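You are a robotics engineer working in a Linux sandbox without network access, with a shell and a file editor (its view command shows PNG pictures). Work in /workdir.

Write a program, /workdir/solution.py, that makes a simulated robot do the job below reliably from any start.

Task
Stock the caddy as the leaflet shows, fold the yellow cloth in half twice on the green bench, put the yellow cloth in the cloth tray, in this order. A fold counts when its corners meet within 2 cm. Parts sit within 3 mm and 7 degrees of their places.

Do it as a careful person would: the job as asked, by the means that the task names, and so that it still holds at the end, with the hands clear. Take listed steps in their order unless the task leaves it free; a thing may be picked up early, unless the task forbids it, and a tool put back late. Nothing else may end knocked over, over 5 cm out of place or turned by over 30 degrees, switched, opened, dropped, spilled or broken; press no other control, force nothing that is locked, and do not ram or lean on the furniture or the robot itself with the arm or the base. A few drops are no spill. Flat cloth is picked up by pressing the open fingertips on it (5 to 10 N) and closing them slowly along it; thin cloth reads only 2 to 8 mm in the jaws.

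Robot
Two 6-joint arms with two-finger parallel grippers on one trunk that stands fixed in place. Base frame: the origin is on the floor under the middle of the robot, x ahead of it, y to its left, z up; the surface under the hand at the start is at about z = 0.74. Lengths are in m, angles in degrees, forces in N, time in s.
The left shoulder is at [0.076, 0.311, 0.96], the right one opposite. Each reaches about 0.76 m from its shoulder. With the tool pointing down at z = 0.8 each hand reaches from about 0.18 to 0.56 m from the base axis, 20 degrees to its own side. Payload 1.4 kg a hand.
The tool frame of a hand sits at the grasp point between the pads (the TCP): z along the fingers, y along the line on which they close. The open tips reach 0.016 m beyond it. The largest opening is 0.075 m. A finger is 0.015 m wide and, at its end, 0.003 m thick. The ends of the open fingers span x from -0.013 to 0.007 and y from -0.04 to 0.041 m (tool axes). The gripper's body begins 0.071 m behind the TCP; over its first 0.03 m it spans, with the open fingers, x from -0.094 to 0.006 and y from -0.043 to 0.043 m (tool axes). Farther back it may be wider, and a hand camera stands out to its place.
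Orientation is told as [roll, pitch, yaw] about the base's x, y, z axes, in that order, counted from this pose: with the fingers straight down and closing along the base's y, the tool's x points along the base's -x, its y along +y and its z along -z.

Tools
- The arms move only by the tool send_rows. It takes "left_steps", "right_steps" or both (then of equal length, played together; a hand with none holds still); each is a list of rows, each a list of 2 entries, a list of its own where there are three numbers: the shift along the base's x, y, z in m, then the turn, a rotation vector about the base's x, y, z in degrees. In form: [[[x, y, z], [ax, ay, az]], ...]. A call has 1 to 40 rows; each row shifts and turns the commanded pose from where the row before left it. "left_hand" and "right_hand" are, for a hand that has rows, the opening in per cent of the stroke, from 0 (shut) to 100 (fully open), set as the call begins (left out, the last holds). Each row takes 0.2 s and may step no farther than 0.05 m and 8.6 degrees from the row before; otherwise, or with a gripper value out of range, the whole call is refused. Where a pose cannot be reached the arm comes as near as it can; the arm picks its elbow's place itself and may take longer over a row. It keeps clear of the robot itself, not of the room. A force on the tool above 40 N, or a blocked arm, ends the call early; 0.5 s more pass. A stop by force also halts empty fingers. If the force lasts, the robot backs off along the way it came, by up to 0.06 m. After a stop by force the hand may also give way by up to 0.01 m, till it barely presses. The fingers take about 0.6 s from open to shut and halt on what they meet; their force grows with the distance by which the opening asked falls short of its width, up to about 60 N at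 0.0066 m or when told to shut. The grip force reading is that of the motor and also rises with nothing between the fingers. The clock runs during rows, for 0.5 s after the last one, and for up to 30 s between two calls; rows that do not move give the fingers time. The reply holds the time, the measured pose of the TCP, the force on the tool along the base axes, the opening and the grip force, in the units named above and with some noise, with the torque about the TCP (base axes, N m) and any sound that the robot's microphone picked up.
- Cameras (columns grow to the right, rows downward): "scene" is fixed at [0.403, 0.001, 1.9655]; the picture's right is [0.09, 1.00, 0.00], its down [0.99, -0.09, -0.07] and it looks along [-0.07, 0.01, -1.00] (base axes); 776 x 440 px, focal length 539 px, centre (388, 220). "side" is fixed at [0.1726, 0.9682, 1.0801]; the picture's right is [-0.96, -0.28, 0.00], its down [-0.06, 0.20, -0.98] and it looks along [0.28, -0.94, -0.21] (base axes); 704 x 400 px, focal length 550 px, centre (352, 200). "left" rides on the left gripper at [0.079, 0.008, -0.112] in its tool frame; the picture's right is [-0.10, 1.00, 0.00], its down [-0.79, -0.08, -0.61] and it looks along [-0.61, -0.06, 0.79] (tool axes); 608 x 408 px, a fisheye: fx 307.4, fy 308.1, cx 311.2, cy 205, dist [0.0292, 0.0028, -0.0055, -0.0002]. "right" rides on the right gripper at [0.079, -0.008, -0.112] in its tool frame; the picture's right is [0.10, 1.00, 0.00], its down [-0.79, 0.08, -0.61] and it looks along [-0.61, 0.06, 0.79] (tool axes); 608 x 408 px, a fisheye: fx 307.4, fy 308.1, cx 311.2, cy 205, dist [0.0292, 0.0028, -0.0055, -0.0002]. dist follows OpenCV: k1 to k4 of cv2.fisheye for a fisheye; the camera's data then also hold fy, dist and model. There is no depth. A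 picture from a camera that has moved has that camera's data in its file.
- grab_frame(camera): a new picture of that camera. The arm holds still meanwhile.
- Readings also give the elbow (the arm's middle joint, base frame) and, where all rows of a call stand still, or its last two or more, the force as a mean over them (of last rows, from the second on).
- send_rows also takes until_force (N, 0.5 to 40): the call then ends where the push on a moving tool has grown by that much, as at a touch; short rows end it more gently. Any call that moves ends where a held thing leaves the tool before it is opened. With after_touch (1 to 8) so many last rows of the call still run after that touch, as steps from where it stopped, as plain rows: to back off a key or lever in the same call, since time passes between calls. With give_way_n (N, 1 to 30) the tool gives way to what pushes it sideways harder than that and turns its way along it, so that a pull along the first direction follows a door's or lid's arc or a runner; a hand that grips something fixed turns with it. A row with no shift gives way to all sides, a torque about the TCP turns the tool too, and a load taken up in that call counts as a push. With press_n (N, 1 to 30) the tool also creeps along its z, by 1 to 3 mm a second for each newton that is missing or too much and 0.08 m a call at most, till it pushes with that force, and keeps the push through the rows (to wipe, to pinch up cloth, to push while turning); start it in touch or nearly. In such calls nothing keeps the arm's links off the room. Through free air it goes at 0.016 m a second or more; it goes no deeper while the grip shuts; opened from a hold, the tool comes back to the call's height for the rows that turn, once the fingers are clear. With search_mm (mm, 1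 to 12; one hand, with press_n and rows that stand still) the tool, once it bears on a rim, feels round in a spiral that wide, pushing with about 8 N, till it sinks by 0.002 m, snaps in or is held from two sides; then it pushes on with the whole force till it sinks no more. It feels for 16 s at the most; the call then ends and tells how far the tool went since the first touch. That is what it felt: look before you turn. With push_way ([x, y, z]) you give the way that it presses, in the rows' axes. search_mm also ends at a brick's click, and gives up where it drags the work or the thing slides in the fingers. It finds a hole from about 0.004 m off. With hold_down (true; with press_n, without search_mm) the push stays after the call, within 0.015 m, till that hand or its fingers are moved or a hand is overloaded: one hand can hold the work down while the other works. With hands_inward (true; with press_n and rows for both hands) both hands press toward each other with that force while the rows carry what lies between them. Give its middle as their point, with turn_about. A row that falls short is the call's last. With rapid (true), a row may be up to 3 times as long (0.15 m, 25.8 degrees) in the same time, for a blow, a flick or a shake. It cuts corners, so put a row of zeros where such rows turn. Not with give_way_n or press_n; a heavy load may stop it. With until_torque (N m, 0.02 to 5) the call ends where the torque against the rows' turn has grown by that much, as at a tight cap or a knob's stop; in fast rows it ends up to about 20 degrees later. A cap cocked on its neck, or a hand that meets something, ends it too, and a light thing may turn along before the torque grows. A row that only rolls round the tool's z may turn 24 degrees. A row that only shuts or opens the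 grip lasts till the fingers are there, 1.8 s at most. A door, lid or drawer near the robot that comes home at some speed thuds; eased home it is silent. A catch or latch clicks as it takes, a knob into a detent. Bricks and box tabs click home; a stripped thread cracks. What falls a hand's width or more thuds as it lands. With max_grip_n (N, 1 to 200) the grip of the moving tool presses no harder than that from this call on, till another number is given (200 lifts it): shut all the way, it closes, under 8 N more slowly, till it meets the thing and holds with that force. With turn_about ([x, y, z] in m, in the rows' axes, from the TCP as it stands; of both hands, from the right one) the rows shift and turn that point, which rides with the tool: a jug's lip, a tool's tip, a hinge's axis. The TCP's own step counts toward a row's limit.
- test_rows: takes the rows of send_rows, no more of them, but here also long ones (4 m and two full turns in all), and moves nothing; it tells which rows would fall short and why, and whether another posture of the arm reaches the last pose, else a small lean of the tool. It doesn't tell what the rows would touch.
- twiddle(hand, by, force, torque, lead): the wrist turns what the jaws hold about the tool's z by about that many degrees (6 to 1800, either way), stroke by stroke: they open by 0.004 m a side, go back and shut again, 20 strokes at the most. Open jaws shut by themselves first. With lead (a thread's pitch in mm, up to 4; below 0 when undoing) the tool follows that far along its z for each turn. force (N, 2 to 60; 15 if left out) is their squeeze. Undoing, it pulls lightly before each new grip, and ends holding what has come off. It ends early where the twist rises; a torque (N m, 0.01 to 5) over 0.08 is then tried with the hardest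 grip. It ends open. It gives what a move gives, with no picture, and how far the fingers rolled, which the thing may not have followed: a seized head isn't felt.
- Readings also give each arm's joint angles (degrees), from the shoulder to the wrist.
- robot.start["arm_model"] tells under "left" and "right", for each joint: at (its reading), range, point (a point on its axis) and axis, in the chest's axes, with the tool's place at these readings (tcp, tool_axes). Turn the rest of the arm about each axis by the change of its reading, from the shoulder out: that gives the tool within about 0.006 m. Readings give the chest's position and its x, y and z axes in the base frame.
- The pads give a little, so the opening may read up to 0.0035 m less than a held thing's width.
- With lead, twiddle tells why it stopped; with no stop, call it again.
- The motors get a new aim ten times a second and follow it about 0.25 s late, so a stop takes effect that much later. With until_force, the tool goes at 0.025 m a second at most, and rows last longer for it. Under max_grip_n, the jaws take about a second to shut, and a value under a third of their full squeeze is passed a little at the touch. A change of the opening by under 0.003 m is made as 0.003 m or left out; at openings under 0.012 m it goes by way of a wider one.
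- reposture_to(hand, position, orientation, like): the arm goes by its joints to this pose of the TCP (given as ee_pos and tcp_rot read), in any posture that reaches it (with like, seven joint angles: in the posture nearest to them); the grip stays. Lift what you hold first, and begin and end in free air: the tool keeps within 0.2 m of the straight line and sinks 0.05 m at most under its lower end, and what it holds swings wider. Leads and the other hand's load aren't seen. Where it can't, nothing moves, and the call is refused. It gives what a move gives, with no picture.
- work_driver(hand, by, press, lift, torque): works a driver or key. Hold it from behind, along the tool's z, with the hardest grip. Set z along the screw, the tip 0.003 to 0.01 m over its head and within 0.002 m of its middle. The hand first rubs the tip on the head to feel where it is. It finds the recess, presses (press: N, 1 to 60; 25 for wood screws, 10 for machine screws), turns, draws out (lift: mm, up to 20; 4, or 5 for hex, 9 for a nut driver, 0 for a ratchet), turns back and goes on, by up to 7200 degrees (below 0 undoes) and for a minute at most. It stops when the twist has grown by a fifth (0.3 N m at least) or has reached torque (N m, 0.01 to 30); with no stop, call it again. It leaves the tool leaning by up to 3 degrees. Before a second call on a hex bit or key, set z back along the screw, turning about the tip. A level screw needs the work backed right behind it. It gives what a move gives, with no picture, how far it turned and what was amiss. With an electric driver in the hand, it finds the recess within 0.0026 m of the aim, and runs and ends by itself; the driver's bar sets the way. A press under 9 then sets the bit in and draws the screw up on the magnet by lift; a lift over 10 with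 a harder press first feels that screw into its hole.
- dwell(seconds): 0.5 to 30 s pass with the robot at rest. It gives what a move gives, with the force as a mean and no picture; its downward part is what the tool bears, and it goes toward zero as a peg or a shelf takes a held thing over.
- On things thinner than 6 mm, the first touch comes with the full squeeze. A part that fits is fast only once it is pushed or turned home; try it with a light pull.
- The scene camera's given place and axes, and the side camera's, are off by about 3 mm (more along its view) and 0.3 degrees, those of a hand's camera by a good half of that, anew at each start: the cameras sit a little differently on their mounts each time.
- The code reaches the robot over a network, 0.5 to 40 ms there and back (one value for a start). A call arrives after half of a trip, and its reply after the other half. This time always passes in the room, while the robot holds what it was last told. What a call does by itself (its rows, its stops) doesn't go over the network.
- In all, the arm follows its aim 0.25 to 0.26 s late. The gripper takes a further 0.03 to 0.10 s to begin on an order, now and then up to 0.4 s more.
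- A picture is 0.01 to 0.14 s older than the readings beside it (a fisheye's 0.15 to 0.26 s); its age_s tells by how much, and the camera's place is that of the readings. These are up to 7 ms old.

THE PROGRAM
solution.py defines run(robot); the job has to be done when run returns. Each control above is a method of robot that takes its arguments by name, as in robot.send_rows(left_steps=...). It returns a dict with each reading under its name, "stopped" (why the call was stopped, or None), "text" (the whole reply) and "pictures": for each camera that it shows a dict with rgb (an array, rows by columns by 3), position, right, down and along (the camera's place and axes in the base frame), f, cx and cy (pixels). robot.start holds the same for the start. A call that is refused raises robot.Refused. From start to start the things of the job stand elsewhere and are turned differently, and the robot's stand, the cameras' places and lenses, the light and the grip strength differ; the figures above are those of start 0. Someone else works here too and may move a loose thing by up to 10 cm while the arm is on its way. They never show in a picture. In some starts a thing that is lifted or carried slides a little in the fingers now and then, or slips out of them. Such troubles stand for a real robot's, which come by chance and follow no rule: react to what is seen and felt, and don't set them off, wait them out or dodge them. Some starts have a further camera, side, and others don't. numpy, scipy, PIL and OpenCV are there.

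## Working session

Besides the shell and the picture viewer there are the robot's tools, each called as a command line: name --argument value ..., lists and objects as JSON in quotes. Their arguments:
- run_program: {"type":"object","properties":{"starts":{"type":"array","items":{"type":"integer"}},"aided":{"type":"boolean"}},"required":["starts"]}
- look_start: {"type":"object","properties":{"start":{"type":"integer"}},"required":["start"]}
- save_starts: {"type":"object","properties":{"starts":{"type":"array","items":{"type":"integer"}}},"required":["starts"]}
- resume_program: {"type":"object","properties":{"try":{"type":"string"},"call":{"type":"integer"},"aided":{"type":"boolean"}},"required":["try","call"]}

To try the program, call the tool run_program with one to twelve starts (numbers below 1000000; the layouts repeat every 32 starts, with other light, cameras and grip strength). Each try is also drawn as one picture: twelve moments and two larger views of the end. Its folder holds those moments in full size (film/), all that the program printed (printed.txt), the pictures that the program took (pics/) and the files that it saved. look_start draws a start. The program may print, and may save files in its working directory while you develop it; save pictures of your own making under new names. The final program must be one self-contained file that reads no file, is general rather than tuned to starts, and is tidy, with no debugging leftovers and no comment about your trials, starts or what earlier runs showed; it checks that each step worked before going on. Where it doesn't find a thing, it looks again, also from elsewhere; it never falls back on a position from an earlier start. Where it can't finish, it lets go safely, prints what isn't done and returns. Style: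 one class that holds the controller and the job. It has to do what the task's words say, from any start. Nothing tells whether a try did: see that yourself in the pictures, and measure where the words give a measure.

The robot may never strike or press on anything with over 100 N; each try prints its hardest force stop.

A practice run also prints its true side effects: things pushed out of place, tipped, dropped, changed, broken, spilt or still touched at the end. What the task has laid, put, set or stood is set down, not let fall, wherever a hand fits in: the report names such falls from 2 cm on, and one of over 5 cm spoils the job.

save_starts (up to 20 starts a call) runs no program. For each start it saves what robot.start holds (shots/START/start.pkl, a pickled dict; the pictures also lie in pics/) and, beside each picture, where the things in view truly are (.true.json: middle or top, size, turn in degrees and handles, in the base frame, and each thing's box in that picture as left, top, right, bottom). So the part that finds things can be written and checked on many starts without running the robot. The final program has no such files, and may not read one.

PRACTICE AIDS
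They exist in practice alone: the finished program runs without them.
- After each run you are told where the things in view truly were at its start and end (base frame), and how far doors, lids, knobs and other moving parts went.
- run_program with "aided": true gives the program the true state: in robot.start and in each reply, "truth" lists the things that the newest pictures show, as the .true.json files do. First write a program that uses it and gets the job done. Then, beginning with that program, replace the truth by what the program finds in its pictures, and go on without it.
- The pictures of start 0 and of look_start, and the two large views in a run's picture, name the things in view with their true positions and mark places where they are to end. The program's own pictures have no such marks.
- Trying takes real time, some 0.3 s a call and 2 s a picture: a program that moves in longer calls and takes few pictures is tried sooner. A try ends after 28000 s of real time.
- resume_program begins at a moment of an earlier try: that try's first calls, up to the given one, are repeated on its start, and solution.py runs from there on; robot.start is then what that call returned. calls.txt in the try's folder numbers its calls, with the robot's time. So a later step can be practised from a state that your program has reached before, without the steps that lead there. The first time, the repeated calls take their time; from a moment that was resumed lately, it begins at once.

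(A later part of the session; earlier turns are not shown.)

```bash
cd /workdir; cat src/e_cloth.py; cat dev/dbg.py dev/x2.py dev/x4.py dev/var.py dev/pv.py dev/cv.py dev/ov.py dev/ovm.py dev/t_cplan.py
```

```text
    # ---- the cloth
    # A fold's frame lies on the bench in the middle of the fold, with its y along the fold. The cloth is pinched on
    # the fold and lifted, so that both halves hang and their corners meet; then it is laid down, trailing behind.

    @staticmethod
    def fold_frame(start, end):
        return pose((start + end) / 2, rot_z(bearing(end - start) - np.pi / 2))

    @staticmethod
    def pinch_grasp(along, side, tilt):
        """A tool's pose in a fold's frame: the fingertips on the fold, closing across it, the camera on one side."""
        return pose((0, along, 0), leaning(-side * np.pi / 2, tilt * DEG)) @ pose(-TIP)

    def laying(self, end, way, roll, trail=TRAIL):
        """A fold's poses from hanging to lying at end, with the cloth trailing toward way times its x."""
        return [end @ pose((way * trail * share, 0, P["low"] + (HANG - P["low"]) * share), rot_y(-way * roll * DEG))
                for share in np.linspace(1, 0, 9)]

    def bench_cost(self):
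        """A function that tells how badly the cloth would lie on a rectangle, given by a frame and its spans."""
        floor, things = room_map(self.overview, "bench", "yellow"), cKDTree(self.obstacles()[:, :2])

        def cost(frame, xs, ys):
            points = apply(frame, lattice(np.linspace(*xs, 9), np.linspace(*ys, 11), [0]))
            room = min(floor(points).min() + 0.01, things.query(points[:, :2])[0].min())
            return (max(0.015 - room, 0) / 0.007) ** 2

        return cost

    def plan_lay(self, fold, choices, ends, opening, trail=TRAIL):
        """The easiest way to pinch a fold, with one of the choices of grasps for each hand, and lay it down.

        ends lists (cost, pose of the fold, way), cheapest first.
        """
        obstacles, best = self.obstacles(), Bag(strain=np.inf)
        choices = {hand: [(cost + strain_of(hand, shifted(fold, 6 * MM * UP) @ grasp, opening, obstacles), grasp)
                          for cost, grasp in options] for hand, options in choices.items()}
        least = sum(min(cost for cost, _ in options) for options in choices.values())
        for (cost, end, way), roll in itertools.product(ends, (0, 12, 24)):
            if cost + least >= best.strain:
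                break
            path, strain, grasps = self.laying(end, way, roll, trail), cost + ((roll - P["roll"]) / 20) ** 2, {}
            for hand, options in choices.items():
                strains = [cost + sum(strain_of(hand, frame @ grasp, 0.02, obstacles) for frame in path[::4]) / 3
                           if cost < np.inf else cost for cost, grasp in options]
                strain, grasps[hand] = strain + min(strains), options[np.argmin(strains)][1]
            if strain < best.strain:
                best = Bag(strain=strain, fold=fold, grasps=grasps, path=path, end=end, way=way)
        return best

    def bench_ends(self, fold, width, cost, handy):
        """A few ways to lay a fold down near where it is, where there is room, and near a handy place."""
        ends = []
        for way, back, aside in itertools.product((1, -1), (0.03, 0.06, 0.09, 0.12, 0.15), (0, -0.02, 0.02, -0.04, 0.04)):
            end = fold @ pose((-way * back, aside, 0))
            middle = apply(end, (way * SHEET / 4, 0, 0))
            ends.append((cost(end, (-way * 0.01, way * (TRAIL - 0.01)), (-width / 2, width / 2))
                         + (norm(middle[:2] - handy) / 0.08) ** 2, end, way))
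        return sorted(ends, key=lambda option: option[0])[:12]

    def plan_first_fold(self, corners, cost):
        fold = self.fold_frame(corners[:2].mean(0), corners[2:].mean(0))
        along = norm(corners[:2].mean(0) - corners[2:].mean(0)) / 2 - P["inset"]
        choices = {hand: [(((tilt - 15) / 20) ** 2, self.pinch_grasp(side * along, side, tilt)) for tilt in (15, 22, 30, 38)]
                   for hand, side in zip(HANDS, (1, -1))}
        return self.plan_lay(fold, choices, self.bench_ends(fold, SHEET, cost, (0.4, -0.03)), P["op"] + 0.015)

    def survey_cloth(self):
        """The corners of the cloth, anticlockwise from the near right one, as seen from above."""
        for _ in range(3):
            self.look_from_above()
            patch = cloth_patch(self.view)
            if patch is not None:
                return corners_of(patch)
        raise RuntimeError("the cloth is nowhere to be seen")

    def sight_cloth(self, hand, corners):
        """Corrects the corners of the cloth, or of a part of it, by a hand's picture."""
        self.look(hand)
        patch = cloth_patch(self.view)
        if patch is None:
            raise RuntimeError("the cloth has been moved")
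        corners, seen = fit_corners(patch.rim[patch.free], corners, 0.02)
        if not seen[1] or not seen[3]:
            raise RuntimeError("the cloth has been moved")
        return corners

    def press(self, goals, force):
        self.move({hand: shifted(goal, 0.008 * UP) for hand, goal in goals.items()}, pace=0.015)
        self.move(goals, pace=0.006, push=(-force * UP, TIP), settle=2)

    def rise(self, hands, height=0.07):
        self.move({hand: shifted(self.frame(hand), height * UP) for hand in hands}, pace=0.02)

    def slide_cloth(self, corners, cost):
        """Draws the open cloth to where both hands can fold it, unless it lies there already."""
        middle, options = corners.mean(0), []
        here = self.plan_first_fold(corners, cost).strain
        if here < 9:
            return False
        yaw = bearing(corners[1] + corners[2] - corners[0] - corners[3])
        for dx, dy, spin in itertools.product(np.arange(-0.16, 0.07, 0.02), np.arange(-0.08, 0.13, 0.02), (0, -yaw)):
            motion = pose(middle + (dx, dy, 0), rot_z(spin)) @ pose(-middle)
            room = cost(motion @ pose(middle, rot_z(yaw)), *[(-SHEET / 2, SHEET / 2)] * 2)
            options.append((room, room + (norm((middle + (dx, dy, 0) - (0.42, 0, TABLE))) / 0.1) ** 2, motion))
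        options = [(room + self.plan_first_fold(apply(motion, corners), cost).strain, motion)
                   for room, _, motion in sorted(options, key=lambda option: option[1])[:10]]
        strain, motion = min(options, key=lambda option: option[0])
        if strain > here - 3:
            return False
        obstacles, drags = self.obstacles(), []
        for hand, back, tilt in itertools.product(HANDS, (0.1, 0.05), (0, 10, 20, 30)):
            place = middle - back * heading_vector(yaw)
            tool = pose(place, leaning(bearing(place - SHOULDER[hand]), tilt * DEG)) @ pose(-TIP)
            strains = [strain_of(hand, shifted(end, 6 * MM * UP), 0.06, obstacles) for end in (tool, motion @ tool)]
            drags.append((sum(strains) - 10 * back + tilt / 30, hand, tool))
        strain, hand, tool = min(drags, key=lambda option: option[0])
        if strain == np.inf:
            raise RuntimeError("the cloth is out of reach")
        self.grip({hand: 0.06})
        self.travel({hand: shifted(tool, 0.03 * UP)})
        self.press({hand: tool}, 5)
        self.follow({hand: straight(hand, tool, motion @ tool, 8)}, pace=0.012, push=(-5 * UP, TIP), pushing=True)
        self.rise([hand])
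        return True

    def pinch(self, plan, parts, opening):
        """Pinches the cloth on a fold. Each hand aims by the corners of a part of it that the fold cuts in halves.

        The second and the fourth side of a part are its ends; after closing, they must have come in alike.
        """
        def goal(hand):
            corners = parts[hand]
            fold = self.fold_frame(corners[:2].mean(0), corners[2:].mean(0))
            return fold @ pose((0, aims[hand](corners), 0)) @ pose(-apply(plan.grasps[hand], TIP)) @ plan.grasps[hand]

        def ends(hand):
            corners = parts[hand]
            middles = (corners[[1, 3]] + corners[[2, 0]]) / 2
            return abs(apply(inv(self.frame(hand)), middles)[:, 1])

        half = lambda corners: norm(corners[:2].mean(0) - corners[2:].mean(0)) / 2
        aims = {"left": lambda c: half(c) - P["inset"], "right": lambda c: P["inset"] - half(c)} if len(parts) == 2 else dict.fromkeys(parts, lambda c: P["bias"] * np.sign(c[:2].mean(0)[0] - c[2:].mean(0)[0]))
        self.grip(dict.fromkeys(parts, opening))
        self.travel({hand: shifted(goal(hand), 0.07 * UP) for hand in parts})
        for attempt in range(3):
            for hand in parts:
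                parts[hand] = self.sight_cloth(hand, parts[hand])
            self.press({hand: goal(hand) for hand in parts}, P["f"])
            before = {}
            for hand in parts:
                parts[hand] = self.sight_cloth(hand, parts[hand])
                before[hand] = ends(hand)
            self.grip(dict.fromkeys(parts, 0), force=6, rows=12)
            soft = {hand: self.arms[hand].gap for hand in parts}
            self.grip(dict.fromkeys(parts, 0))
            good, flat = True, dict(parts)
            for hand, corners in flat.items():
                inward = 0.4 * opening * unit(corners[1] - corners[0]) * np.array([[1], [-1], [-1], [1]])
                parts[hand] = self.sight_cloth(hand, corners + inward)
                after = ends(hand)
                self.say("PINCH", hand, before[hand] * 1000, after * 1000, "soft %.1f firm %.1f" % (soft[hand] * 1000, self.arms[hand].gap * 1000), self.arms[hand].force)
                good &= abs(after[0] - after[1]) < 0.01 and (before[hand] - after).sum() > 0.6 * opening and self.arms[hand].gap > 1.6 * MM
            self.cl("pinched")
            if good:
                return
            self.grip(dict.fromkeys(parts, opening), rows=4)
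            self.rise(parts)
            parts.update(flat)
        raise RuntimeError("the fingers do not get hold of the cloth")

    def carry(self, frames, grasps, **options):
        self.follow({hand: [inverse(hand, frame @ grasp) for frame in frames] for hand, grasp in grasps.items()}, **options)

    def hang_and_lay(self, plan, stretch=0.0):
        """Lifts the pinched fold until the cloth hangs, lays it down as planned and lets go."""
        hands = list(plan.grasps)
        tips = [apply(self.frame(hand), TIP) * (1, 1, 0) + TABLE * UP for hand in hands]
        fold = self.fold_frame(*tips[::-1]) if len(hands) == 2 else pose(tips[0], self.frame(hands[0])[:3, :3] @ plan.grasps[hands[0]][:3, :3].T)
        fold = pose(fold[:3, 3], rot_z(bearing(fold[:3, 0])))
        slack = {hand: shifted(grasp, (0, np.sign(grasp[1, 3]) * (SHEET / 2 - P["inset"]) - apply(grasp, TIP)[1], 0)) if len(hands) == 2 else grasp
                 for hand, grasp in plan.grasps.items()}
        taut = {hand: shifted(grasp, (0, np.sign(grasp[1, 3]) * stretch, 0)) for hand, grasp in slack.items()}
        top = shifted(fold, (plan.path[0][2, 3] + 0.025 * (len(hands) == 1) - TABLE) * UP)
        self.carry([shifted(fold, 0.015 * UP)], taut, pace=0.008)
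        self.carry([blend(fold, top, share) for share in np.linspace(0.25, 1, 6)], taut, pace=0.025)
        self.cl("lifted", *hands)
        over = shifted(plan.path[0], (top[2, 3] - plan.path[0][2, 3]) * UP)
        self.carry([blend(top, over, share) for share in np.linspace(0.125, 1, 8)], taut, pace=0.025, settle=3)
        self.carry(plan.path, taut, pace=0.015)
        self.carry(plan.path[-1:], slack, pace=0.01)
        self.cl("laid", *hands)
        self.grip(dict.fromkeys(hands, 0.025), rows=3)
        self.rise(hands, 0.08)

    def fold_once(self):
        corners = self.survey_cloth()
        for _ in range(3):
            if not self.slide_cloth(corners, self.bench_cost()):
                break
            corners = self.survey_cloth()
            self.cl("slid")
        plan = self.plan_first_fold(corners, self.bench_cost())
        if plan.strain == np.inf:
            raise RuntimeError("there is no room to fold the cloth")
        self.say("PLAN1", plan.strain, plan.end[:3, 3] * 1000, plan.way)
        inner = [corner + 0.09 * unit(other - corner) for corner, other in zip(corners, corners[::-1])]
        self.pinch(plan, {"left": np.array([*inner[3:1:-1], *corners[2:]]), "right": np.array([*corners[:2], *inner[1::-1]])}, P["op"])
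        self.hang_and_lay(plan, P["stretch"])

    def fold_twice(self):
        corners = self.survey_cloth()
        self.cl("FOLD1")
        if norm(corners[0] - corners[1]) < norm(corners[1] - corners[2]):
            corners = np.roll(corners, 1, 0)
        fold = self.fold_frame(corners[:2].mean(0), corners[2:].mean(0))
        ends = self.bench_ends(fold, SHEET / 2, self.bench_cost(), (0.4, -0.12))
        choices = [((tilt / 20) ** 2, self.pinch_grasp(0, side, tilt)) for side in (1, -1) for tilt in (0, 10, 20)]
        plan = min((self.plan_lay(fold, {hand: choices}, ends, P["op2"]) for hand in HANDS), key=lambda plan: plan.strain)
        if plan.strain == np.inf:
            raise RuntimeError("there is no room to fold the cloth")
        self.say("PLAN2", plan.strain, list(plan.grasps), plan.end[:3, 3] * 1000, plan.way)
        self.pinch(plan, dict.fromkeys(plan.grasps, corners), P["op2"])
        self.hang_and_lay(plan)
        return plan

    def stow_cloth(self, laid):
        corners = self.survey_cloth()
        self.cl("FOLD2")
        trailing = laid.way * laid.end[:3, 0]
        corners = np.roll(corners, -np.argmin((corners + np.roll(corners, 1, 0)) @ trailing), 0)
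        fold = self.fold_frame(corners[0], corners[3])
        ends = []
        for quarter, way in itertools.product(range(4), (1,)):
            tray = self.frame("tray") @ pose(4 * MM * UP, rot_z(quarter * np.pi / 2))
            ends.append((0, tray @ pose((-way * 0.068, 0, 0)), way))
        choices = [((tilt / 20) ** 2, self.pinch_grasp(0, side, tilt)) for side in (1, -1) for tilt in (0, 10, 20, 30)]
        plan = self.plan_lay(fold, {"right": choices}, ends, P["op3"], trail=0.145)
        if plan.strain == np.inf:
            raise RuntimeError("there is no way to the tray")
        self.say("PLAN3", plan.strain, plan.end[:3, 3] * 1000)
        grasp = plan.grasps["right"]
        self.grip({"right": P["op3"]})
        self.travel({"right": shifted(fold, 0.07 * UP) @ grasp})
        corners = self.sight_cloth("right", corners)
        fold = self.fold_frame(corners[0], corners[3]) @ pose((P["op3"] / 2 - 0.008, 0, 0))
        self.press({"right": fold @ grasp}, P["f"])
        self.cl("pressed", "right")
        if P["shift"]:
            self.arms["right"].opening = 0
            self.follow({"right": straight("right", fold @ grasp, fold @ pose((P["op3"] / 2, 0, 0)) @ grasp, 6)}, push=(-P["f"] * UP, TIP), pushing=True, settle=6, right_hand=0, max_grip_n=6)
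        else:
            self.grip({"right": 0}, force=6, rows=12)
        soft = self.arms["right"].gap
        self.grip({"right": 0})
        self.say("PINCH3", soft * 1000, self.arms["right"].gap * 1000)
        self.cl("pinched", "right")
        self.hang_and_lay(plan)
        self.survey_cloth()
        self.cl("TRAY")


import pickle,time,traceback
np.set_printoptions(precision=1,suppress=True,linewidth=220)
TN={'caddy':'caddy','tray':'cloth tray','tissue pack':'blue tissue pack','dropper bottle':'dropper bottle','air blower':'red air blower','finger cot jar':'finger cot jar','swab tube':'swab tube','inspection torch':'purple inspection torch'}
LOG=[]
_print=print
def note(*a): LOG.append(' '.join(map(str,a)))
def print(*a,**k): note('PRINT',*a);_print(*[str(x)[:150] for x in a])
class Tap:
    def __init__(s,robot): s.r=robot;s.start=robot.start;s.Refused=robot.Refused;s.log=[('start',{},robot.start)];s.truth={};s.time=0;s.n=0
    def __getattr__(s,k):
        def f(**kw):
            r=getattr(s.r,k)(**kw);s.log.append((k,kw,r));s.time=r.get('time',s.time);s.n+=1
            for t in r.get('truth') or []:
                if t['name']!='cloth tray' or 'top' in t: s.truth[t['name']]=t
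            if k!='test_rows':
                ex=[l for l in r['text'].split('\n') if k!='grab_frame' and (not l.startswith(('left_','right_','chest','time','left joints','right joints')))]
                if ex or r['stopped']: note('    TEXT',k,r['stopped'],ex)
            return r
        return f
class Dbg(Job):
    def say(s,*a): note('[%d %.0f]'%(s.robot.n,s.robot.time),*a)
    def measure(s,camera,name,extra=None):
        f=Job.measure(s,camera,name,extra)
        if f is not None: s.notes.append('%s%s %.2f/%.2f/%.1f'%(name[:3],'' if name in s.view.seen else '!',f.edges,f.quality,f.surprise))
        return f
    notes=[]
    def look(s,camera):
        s.notes=[];t=time.time();r=Job.look(s,camera);s.say('look',camera,'%.1fs'%(time.time()-t),'; '.join(s.notes))
        s.robot.log.append(('state',dict(camera=camera,eye=s.eye(camera),frames={n:s.frame(n) for n in [*HANDS,*s.things]},seen=r,leaflet=s.leaflet,gap={h:s.arms[h].gap for h in HANDS},parents={n:t.parent for n,t in s.things.items()}),None));return r
    def find(s,name,*a,**k):
        s.notes=[];r=Job.find(s,name,*a,**k);s.say('find',name,a,k,r,s.frame(name)[:3,3]*1000 if r else '',s.notes);return r
    def follow(s,paths,**kw):
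        Job.follow(s,paths,**kw)
        if VERBOSE: s.say('  move',*['%s %s err %s'%(h,s.frame(h)[:3,3]*1000,(s.frame(h)[:3,3]-forward(h,p[-1])[:3,3])*1000) for h,p in paths.items()])
    def terr(s,n):
        t=s.robot.truth.get(TN[n])
        if t is None: return None
        return (apply(s.frame(n),KINDS[n].height/2*UP)-t.get('centre',t.get('top')))*1000
VERBOSE=False
def run(robot):
    tap=Tap(robot);j=Dbg(tap)
    try: experiment(j)
    except Exception as e: note(traceback.format_exc());_print('EXC',repr(e)[:200])
    finally: pickle.dump(tap.log,open('log.pkl','wb'));open('log.txt','w').write('\n'.join(LOG)+'\n')
def wrapm(name):
    f=getattr(Job,name)
    def g(s,*a,**k):
        t=time.time()
        try: r=f(s,*a,**k)
        except RuntimeError as e: s.say('<<',name,a[:1],'FAILED',e);raise
        if name=='route': s.say('== route',a[0],'tilt %.0f'%(np.arccos(-r.grasp[2,2])/DEG),None if r.seat is None else r.seat[:3,3]*1000,'%.1fs'%(time.time()-t))
        else: s.say('<<',name,a[:1],r,'gap %.1f'%(1000*s.arms['left'].gap))
        return r
    setattr(Dbg,name,g)
for n in ('route','pick','insert','set_down','regain','search_for','let_go'): wrapm(n)
_ch=Dbg.check_hold
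def ch(s,n):
    r=_ch(s,n);e=apply(inv(s.socket(n)),s.frame(n)[:3,3])*1000
    if norm(e)<60: s.say('     at',n,e,'tip %.1f'%(np.arccos(min(1,s.frame(n)[2,2]))/DEG),'F',s.arms['left'].force)
    return r
Dbg.check_hold=ch
def experiment(j):
    for h in HANDS: j.take_aim(h)
    j.stock_caddy()
    j.look_from_above()
    print('STOCKED',sum(n in j.view.seen and j.stocked(n) for n in ITEMS))
def cl(j,tag,*cams):
    if tag not in('start','FOLD1','FOLD2','TRAY','slid'):
        for c in (*cams,'scene'): j.robot.grab_frame(camera=c)
    t=j.robot.truth.get('yellow cloth');c=np.array(t['own_corners'])*1000
    j.say('CLOTH',tag,c.round().astype(int).tolist(),'top',t.get('top_z'),'open',t.get('lies_open'))
    r=lambda v:v[:2].round().astype(int).tolist()
    if tag=='FOLD1': print('F1',r(c[0]-c[3]),r(c[1]-c[2]))
    if tag in('FOLD2','TRAY'): print(tag,[r(x-c.mean(0)) for x in c],round(max(norm(a-b) for a in c for b in c)))
    return c
Dbg.cl=cl
VAR={}
def experiment(j):
    for h in HANDS: j.take_aim(h)
    j.look_from_above()
    c=cl(j,'start');V=VAR[min(VAR,key=lambda k:norm(c.mean(0)[:2]-k))];P.update(V);print(V)
    for side in (.3,-.4): j.peer('left',j.frame('caddy')[:3,3],side)
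    j.peer('left',j.frame('caddy')[:3,3]*.5+.5*c.mean(0)/1000,-.8)
    j.park('left')
    for side in (.6,-.4,0): j.peer('right',j.frame('tray')[:3,3],side)
    j.fold_once()
    j.stow_cloth(j.fold_twice())
import sys,geo,numpy as np
V=eval(sys.argv[1]);out={}
for i,v in V.items(): out[tuple(int(x) for x in np.array(geo.truth(i%32)['yellow cloth']['own_corners']).mean(0)[:2]*1000)]=v
open('v_.py','w').write('VAR='+repr(out)+'\n')
from ov import *
o=eval('dict(%s)'%(sys.argv[2] if len(sys.argv)>2 else ''));ims=[];W=o.get('w',324)
for run,ms in eval(sys.argv[1]):
    n=0;tr=None
    for k,kw,r in load(run):
        if k not in('state','start'): n+=1
        if k=='grab_frame' and (ms(n,kw['camera']) if callable(ms) else n in ms):
            p=r['pictures'][kw['camera']];im=p['rgb']
            if kw['camera'] in('scene','side'):
                c=[t for t in r.get('truth') or [] if t['name']=='yellow cloth'];c=np.array(c[0]['centre']) if c else np.array([.42,-.08,.74])
                u=geo.proj(p,c);s=o.get('s',.3)*p['f']/norm(c-p['position']);M=np.array([[W/2/s,0,W/2-u[0]*W/2/s],[0,W/2/s,W*.336-u[1]*W/2/s]])
                im=cv2.warpAffine(im,M,(W,int(W*.671)),flags=cv2.INTER_CUBIC)
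            else:
                if 'crop' in o: x=o['crop'];im=im[x[1]:x[3],x[0]:x[2]]
                im=cv2.resize(im,(W,int(W*.671)),interpolation=cv2.INTER_AREA)
            im=np.ascontiguousarray((255*(im/255.)**.8).astype(np.uint8));cv2.putText(im,'%s %d %s'%(run,n,kw['camera'][:2]),(3,14),0,.45,(255,255,255),1);ims.append(im)
geo.save(geo.grid(ims[:o.get('n',24)],1300//W),'a');print(len(ims))
from ov import *
ims=[]
for run,ms in eval(sys.argv[1]):
    L={m:(p,st) for m,p,st,tr in looks(load(run))}
    for m in ms:
        if m<0: m=sorted(L)[m]
        p,st=L[m];c=st['camera'];v=view_of(p,np.array([-.2,-.18,4.6],np.float32));v.pose=st['eye']
        if c in HANDS:
            v.shade=.8;own=hand_hulls(st['gap'][c]);o=[h for h in HANDS if h!=c][0]
            mask_out(v,[apply(st['frames'][c],h) for h in own[:1]+own[3:]]+arm_hulls(o,inverse(o,st['frames'][o]),st['gap'][o]))
        im=np.ascontiguousarray((255*(p['rgb']/255.)**.8).astype(np.uint8));im[v.clear==0]//=2;q=cloth_patch(v)
        if q is not None:
            for u,f in zip(project(v,q.rim),q.free): cv2.circle(im,tuple(u.round().astype(int)),1,(0,255,255) if f else (255,0,0),-1)
        im=cv2.resize(im,(432,290),interpolation=cv2.INTER_AREA);cv2.putText(im,'%s %d'%(run,m),(3,14),0,.5,(255,255,255),1);ims.append(im)
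geo.save(geo.grid(ims,3),'a')
from main import *;import geo,sys,glob,pickle
def load(run):
    a=(str(run)+':*').split(':');return pickle.load(open(glob.glob('/workdir/runs/%03d_start%s'%(int(a[0]),a[1]))[0]+'/log.pkl','rb'))
def looks(log):
    out=[];n=0
    for k,kw,r in log:
        if k not in('state','start'): n+=1
        if k=='grab_frame': pic=r['pictures'][kw['camera']];tr=r.get('truth');m=n
        if k=='state': out.append((m,pic,kw,tr))
    return out
def draw(pic,st,k=1,dots=True,crop=None):
    v=view_of(pic,np.array([-.2,-.18,4.6],np.float32));v.pose=st['eye'];c=st['camera']
    if c in HANDS:
        own=hand_hulls(st['gap'][c]);mask_out(v,[apply(st['frames'][c],h) for h in own[:1]+own[3:]]+([] if st['leaflet'] is None else [st['leaflet']]))
    im=cv2.resize((255*(pic['rgb']/255.)**.8).astype(np.uint8),None,fx=k,fy=k,interpolation=cv2.INTER_CUBIC)
    if dots:
        m=cv2.resize(v.clear,None,fx=k,fy=k,interpolation=cv2.INTER_NEAREST);im[cv2.morphologyEx(m,cv2.MORPH_GRADIENT,np.ones((2,2)))>0]=(255,0,255)
        B={n:(KINDS[n],f) for n,f in st['frames'].items() if n in KINDS}
        for n,(kd,f) in B.items():
            for u in visible_edges(v,kd,f,[b for m,b in B.items() if m!=n])[1]: cv2.circle(im,tuple(np.round((u+.5)*k-.5).astype(int)),0 if k<2 else 1,(0,255,255) if n in st['seen'] else (255,80,80),-1)
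    if crop: im=im[int(crop[1]*k):int(crop[3]*k),int(crop[0]*k):int(crop[2]*k)]
    return im
if __name__=='__main__':
    L={m:(p,st) for m,p,st,tr in looks(load(sys.argv[1]))};ims=[];o=eval('dict(%s)'%(sys.argv[3] if len(sys.argv)>3 else ''));cols=o.pop('cols',2)
    for m in eval(sys.argv[2]):
        if m not in L: continue
        im=np.ascontiguousarray(draw(*L[m],**o));cv2.putText(im,str(m),(3,14),0,.5,(255,255,255),1);ims.append(im)
    g=geo.grid(ims,cols)
    if g.shape[1]>1300: g=cv2.resize(g,None,fx=1300/g.shape[1],fy=1300/g.shape[1],interpolation=cv2.INTER_AREA)
    geo.save(g,'a')
from ov import *
import ov
o=eval('dict(%s)'%(sys.argv[2] if len(sys.argv)>2 else ''));cols=o.pop('cols',3);ims=[]
for run,ms in eval(sys.argv[1]):
    L={m:(p,st) for m,p,st,tr in looks(load(run))}
    for m in ms:
        if m<0: m=sorted(L)[m]
        im=np.ascontiguousarray(draw(*L[m],**o));cv2.putText(im,'%s %d'%(run,m),(3,14),0,.5,(255,255,255),1);ims.append(im)
g=geo.grid(ims,cols)
if g.shape[1]>1300: g=cv2.resize(g,None,fx=1300/g.shape[1],fy=1300/g.shape[1],interpolation=cv2.INTER_AREA)
geo.save(g,'a')
from main import *;import geo,time,sys
np.set_printoptions(precision=0,suppress=True,linewidth=200)
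class R: pass
class J(Job):
    def grip(s,*a,**k): raise StopIteration(a)
for i in map(int,sys.argv[1:]) if sys.argv[1:] else range(32):
    r=R();r.start=geo.load(i);j=J(r);T=geo.truth(i)
    for n,t in(('caddy','caddy'),('tray','cloth tray')):
        o=T[t];m=o.get('centre',o.get('top'));j.enter(n,None,pose((m[0],m[1],TABLE),rot_z(o['yaw']*DEG)),np.eye(6)*1e-6)
    for n in ITEMS: j.enter(n,'caddy',j.socket(n),np.eye(6)*1e-6)
    v=view_of(r.start['pictures']['scene'],j.tone['scene']);j.leaflet=find_leaflet(v,j.bodies())
    b=T['green bench'];b=np.array(b.get('top',b.get('centre'))[:2])
    import main;main.room_map=lambda *a:(lambda p:(np.array([.395,.605])-abs(p[...,:2]-b)).min(-1))
    C=np.array(T['yellow cloth']['own_corners'])[[1,2,3,0]];C[:,2]=TABLE;cost=j.bench_cost();t=time.time();p=j.plan_first_fold(C,cost)
    out='%d %s here %.1f'%(i,C.mean(0)[:2]*1000,p.strain)
    if p.strain<99: out+=' tilts %s end %s %d'%([round(np.arccos(-g[2,2])/DEG) for g in p.grasps.values()],p.end[:2,3]*1000,p.way)
    try: j.slide_cloth(C,cost)
    except StopIteration as e:
        l=e.__traceback__.tb_next.tb_frame.f_locals;out+=' -> %s %.1f %s'%(apply(l['motion'],C).mean(0)[:2]*1000,min(o[0] for o in l['options']),l['hand'])
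    except RuntimeError as e: out+=str(e)
    print(out,'%.1fs'%(time.time()-t))
```

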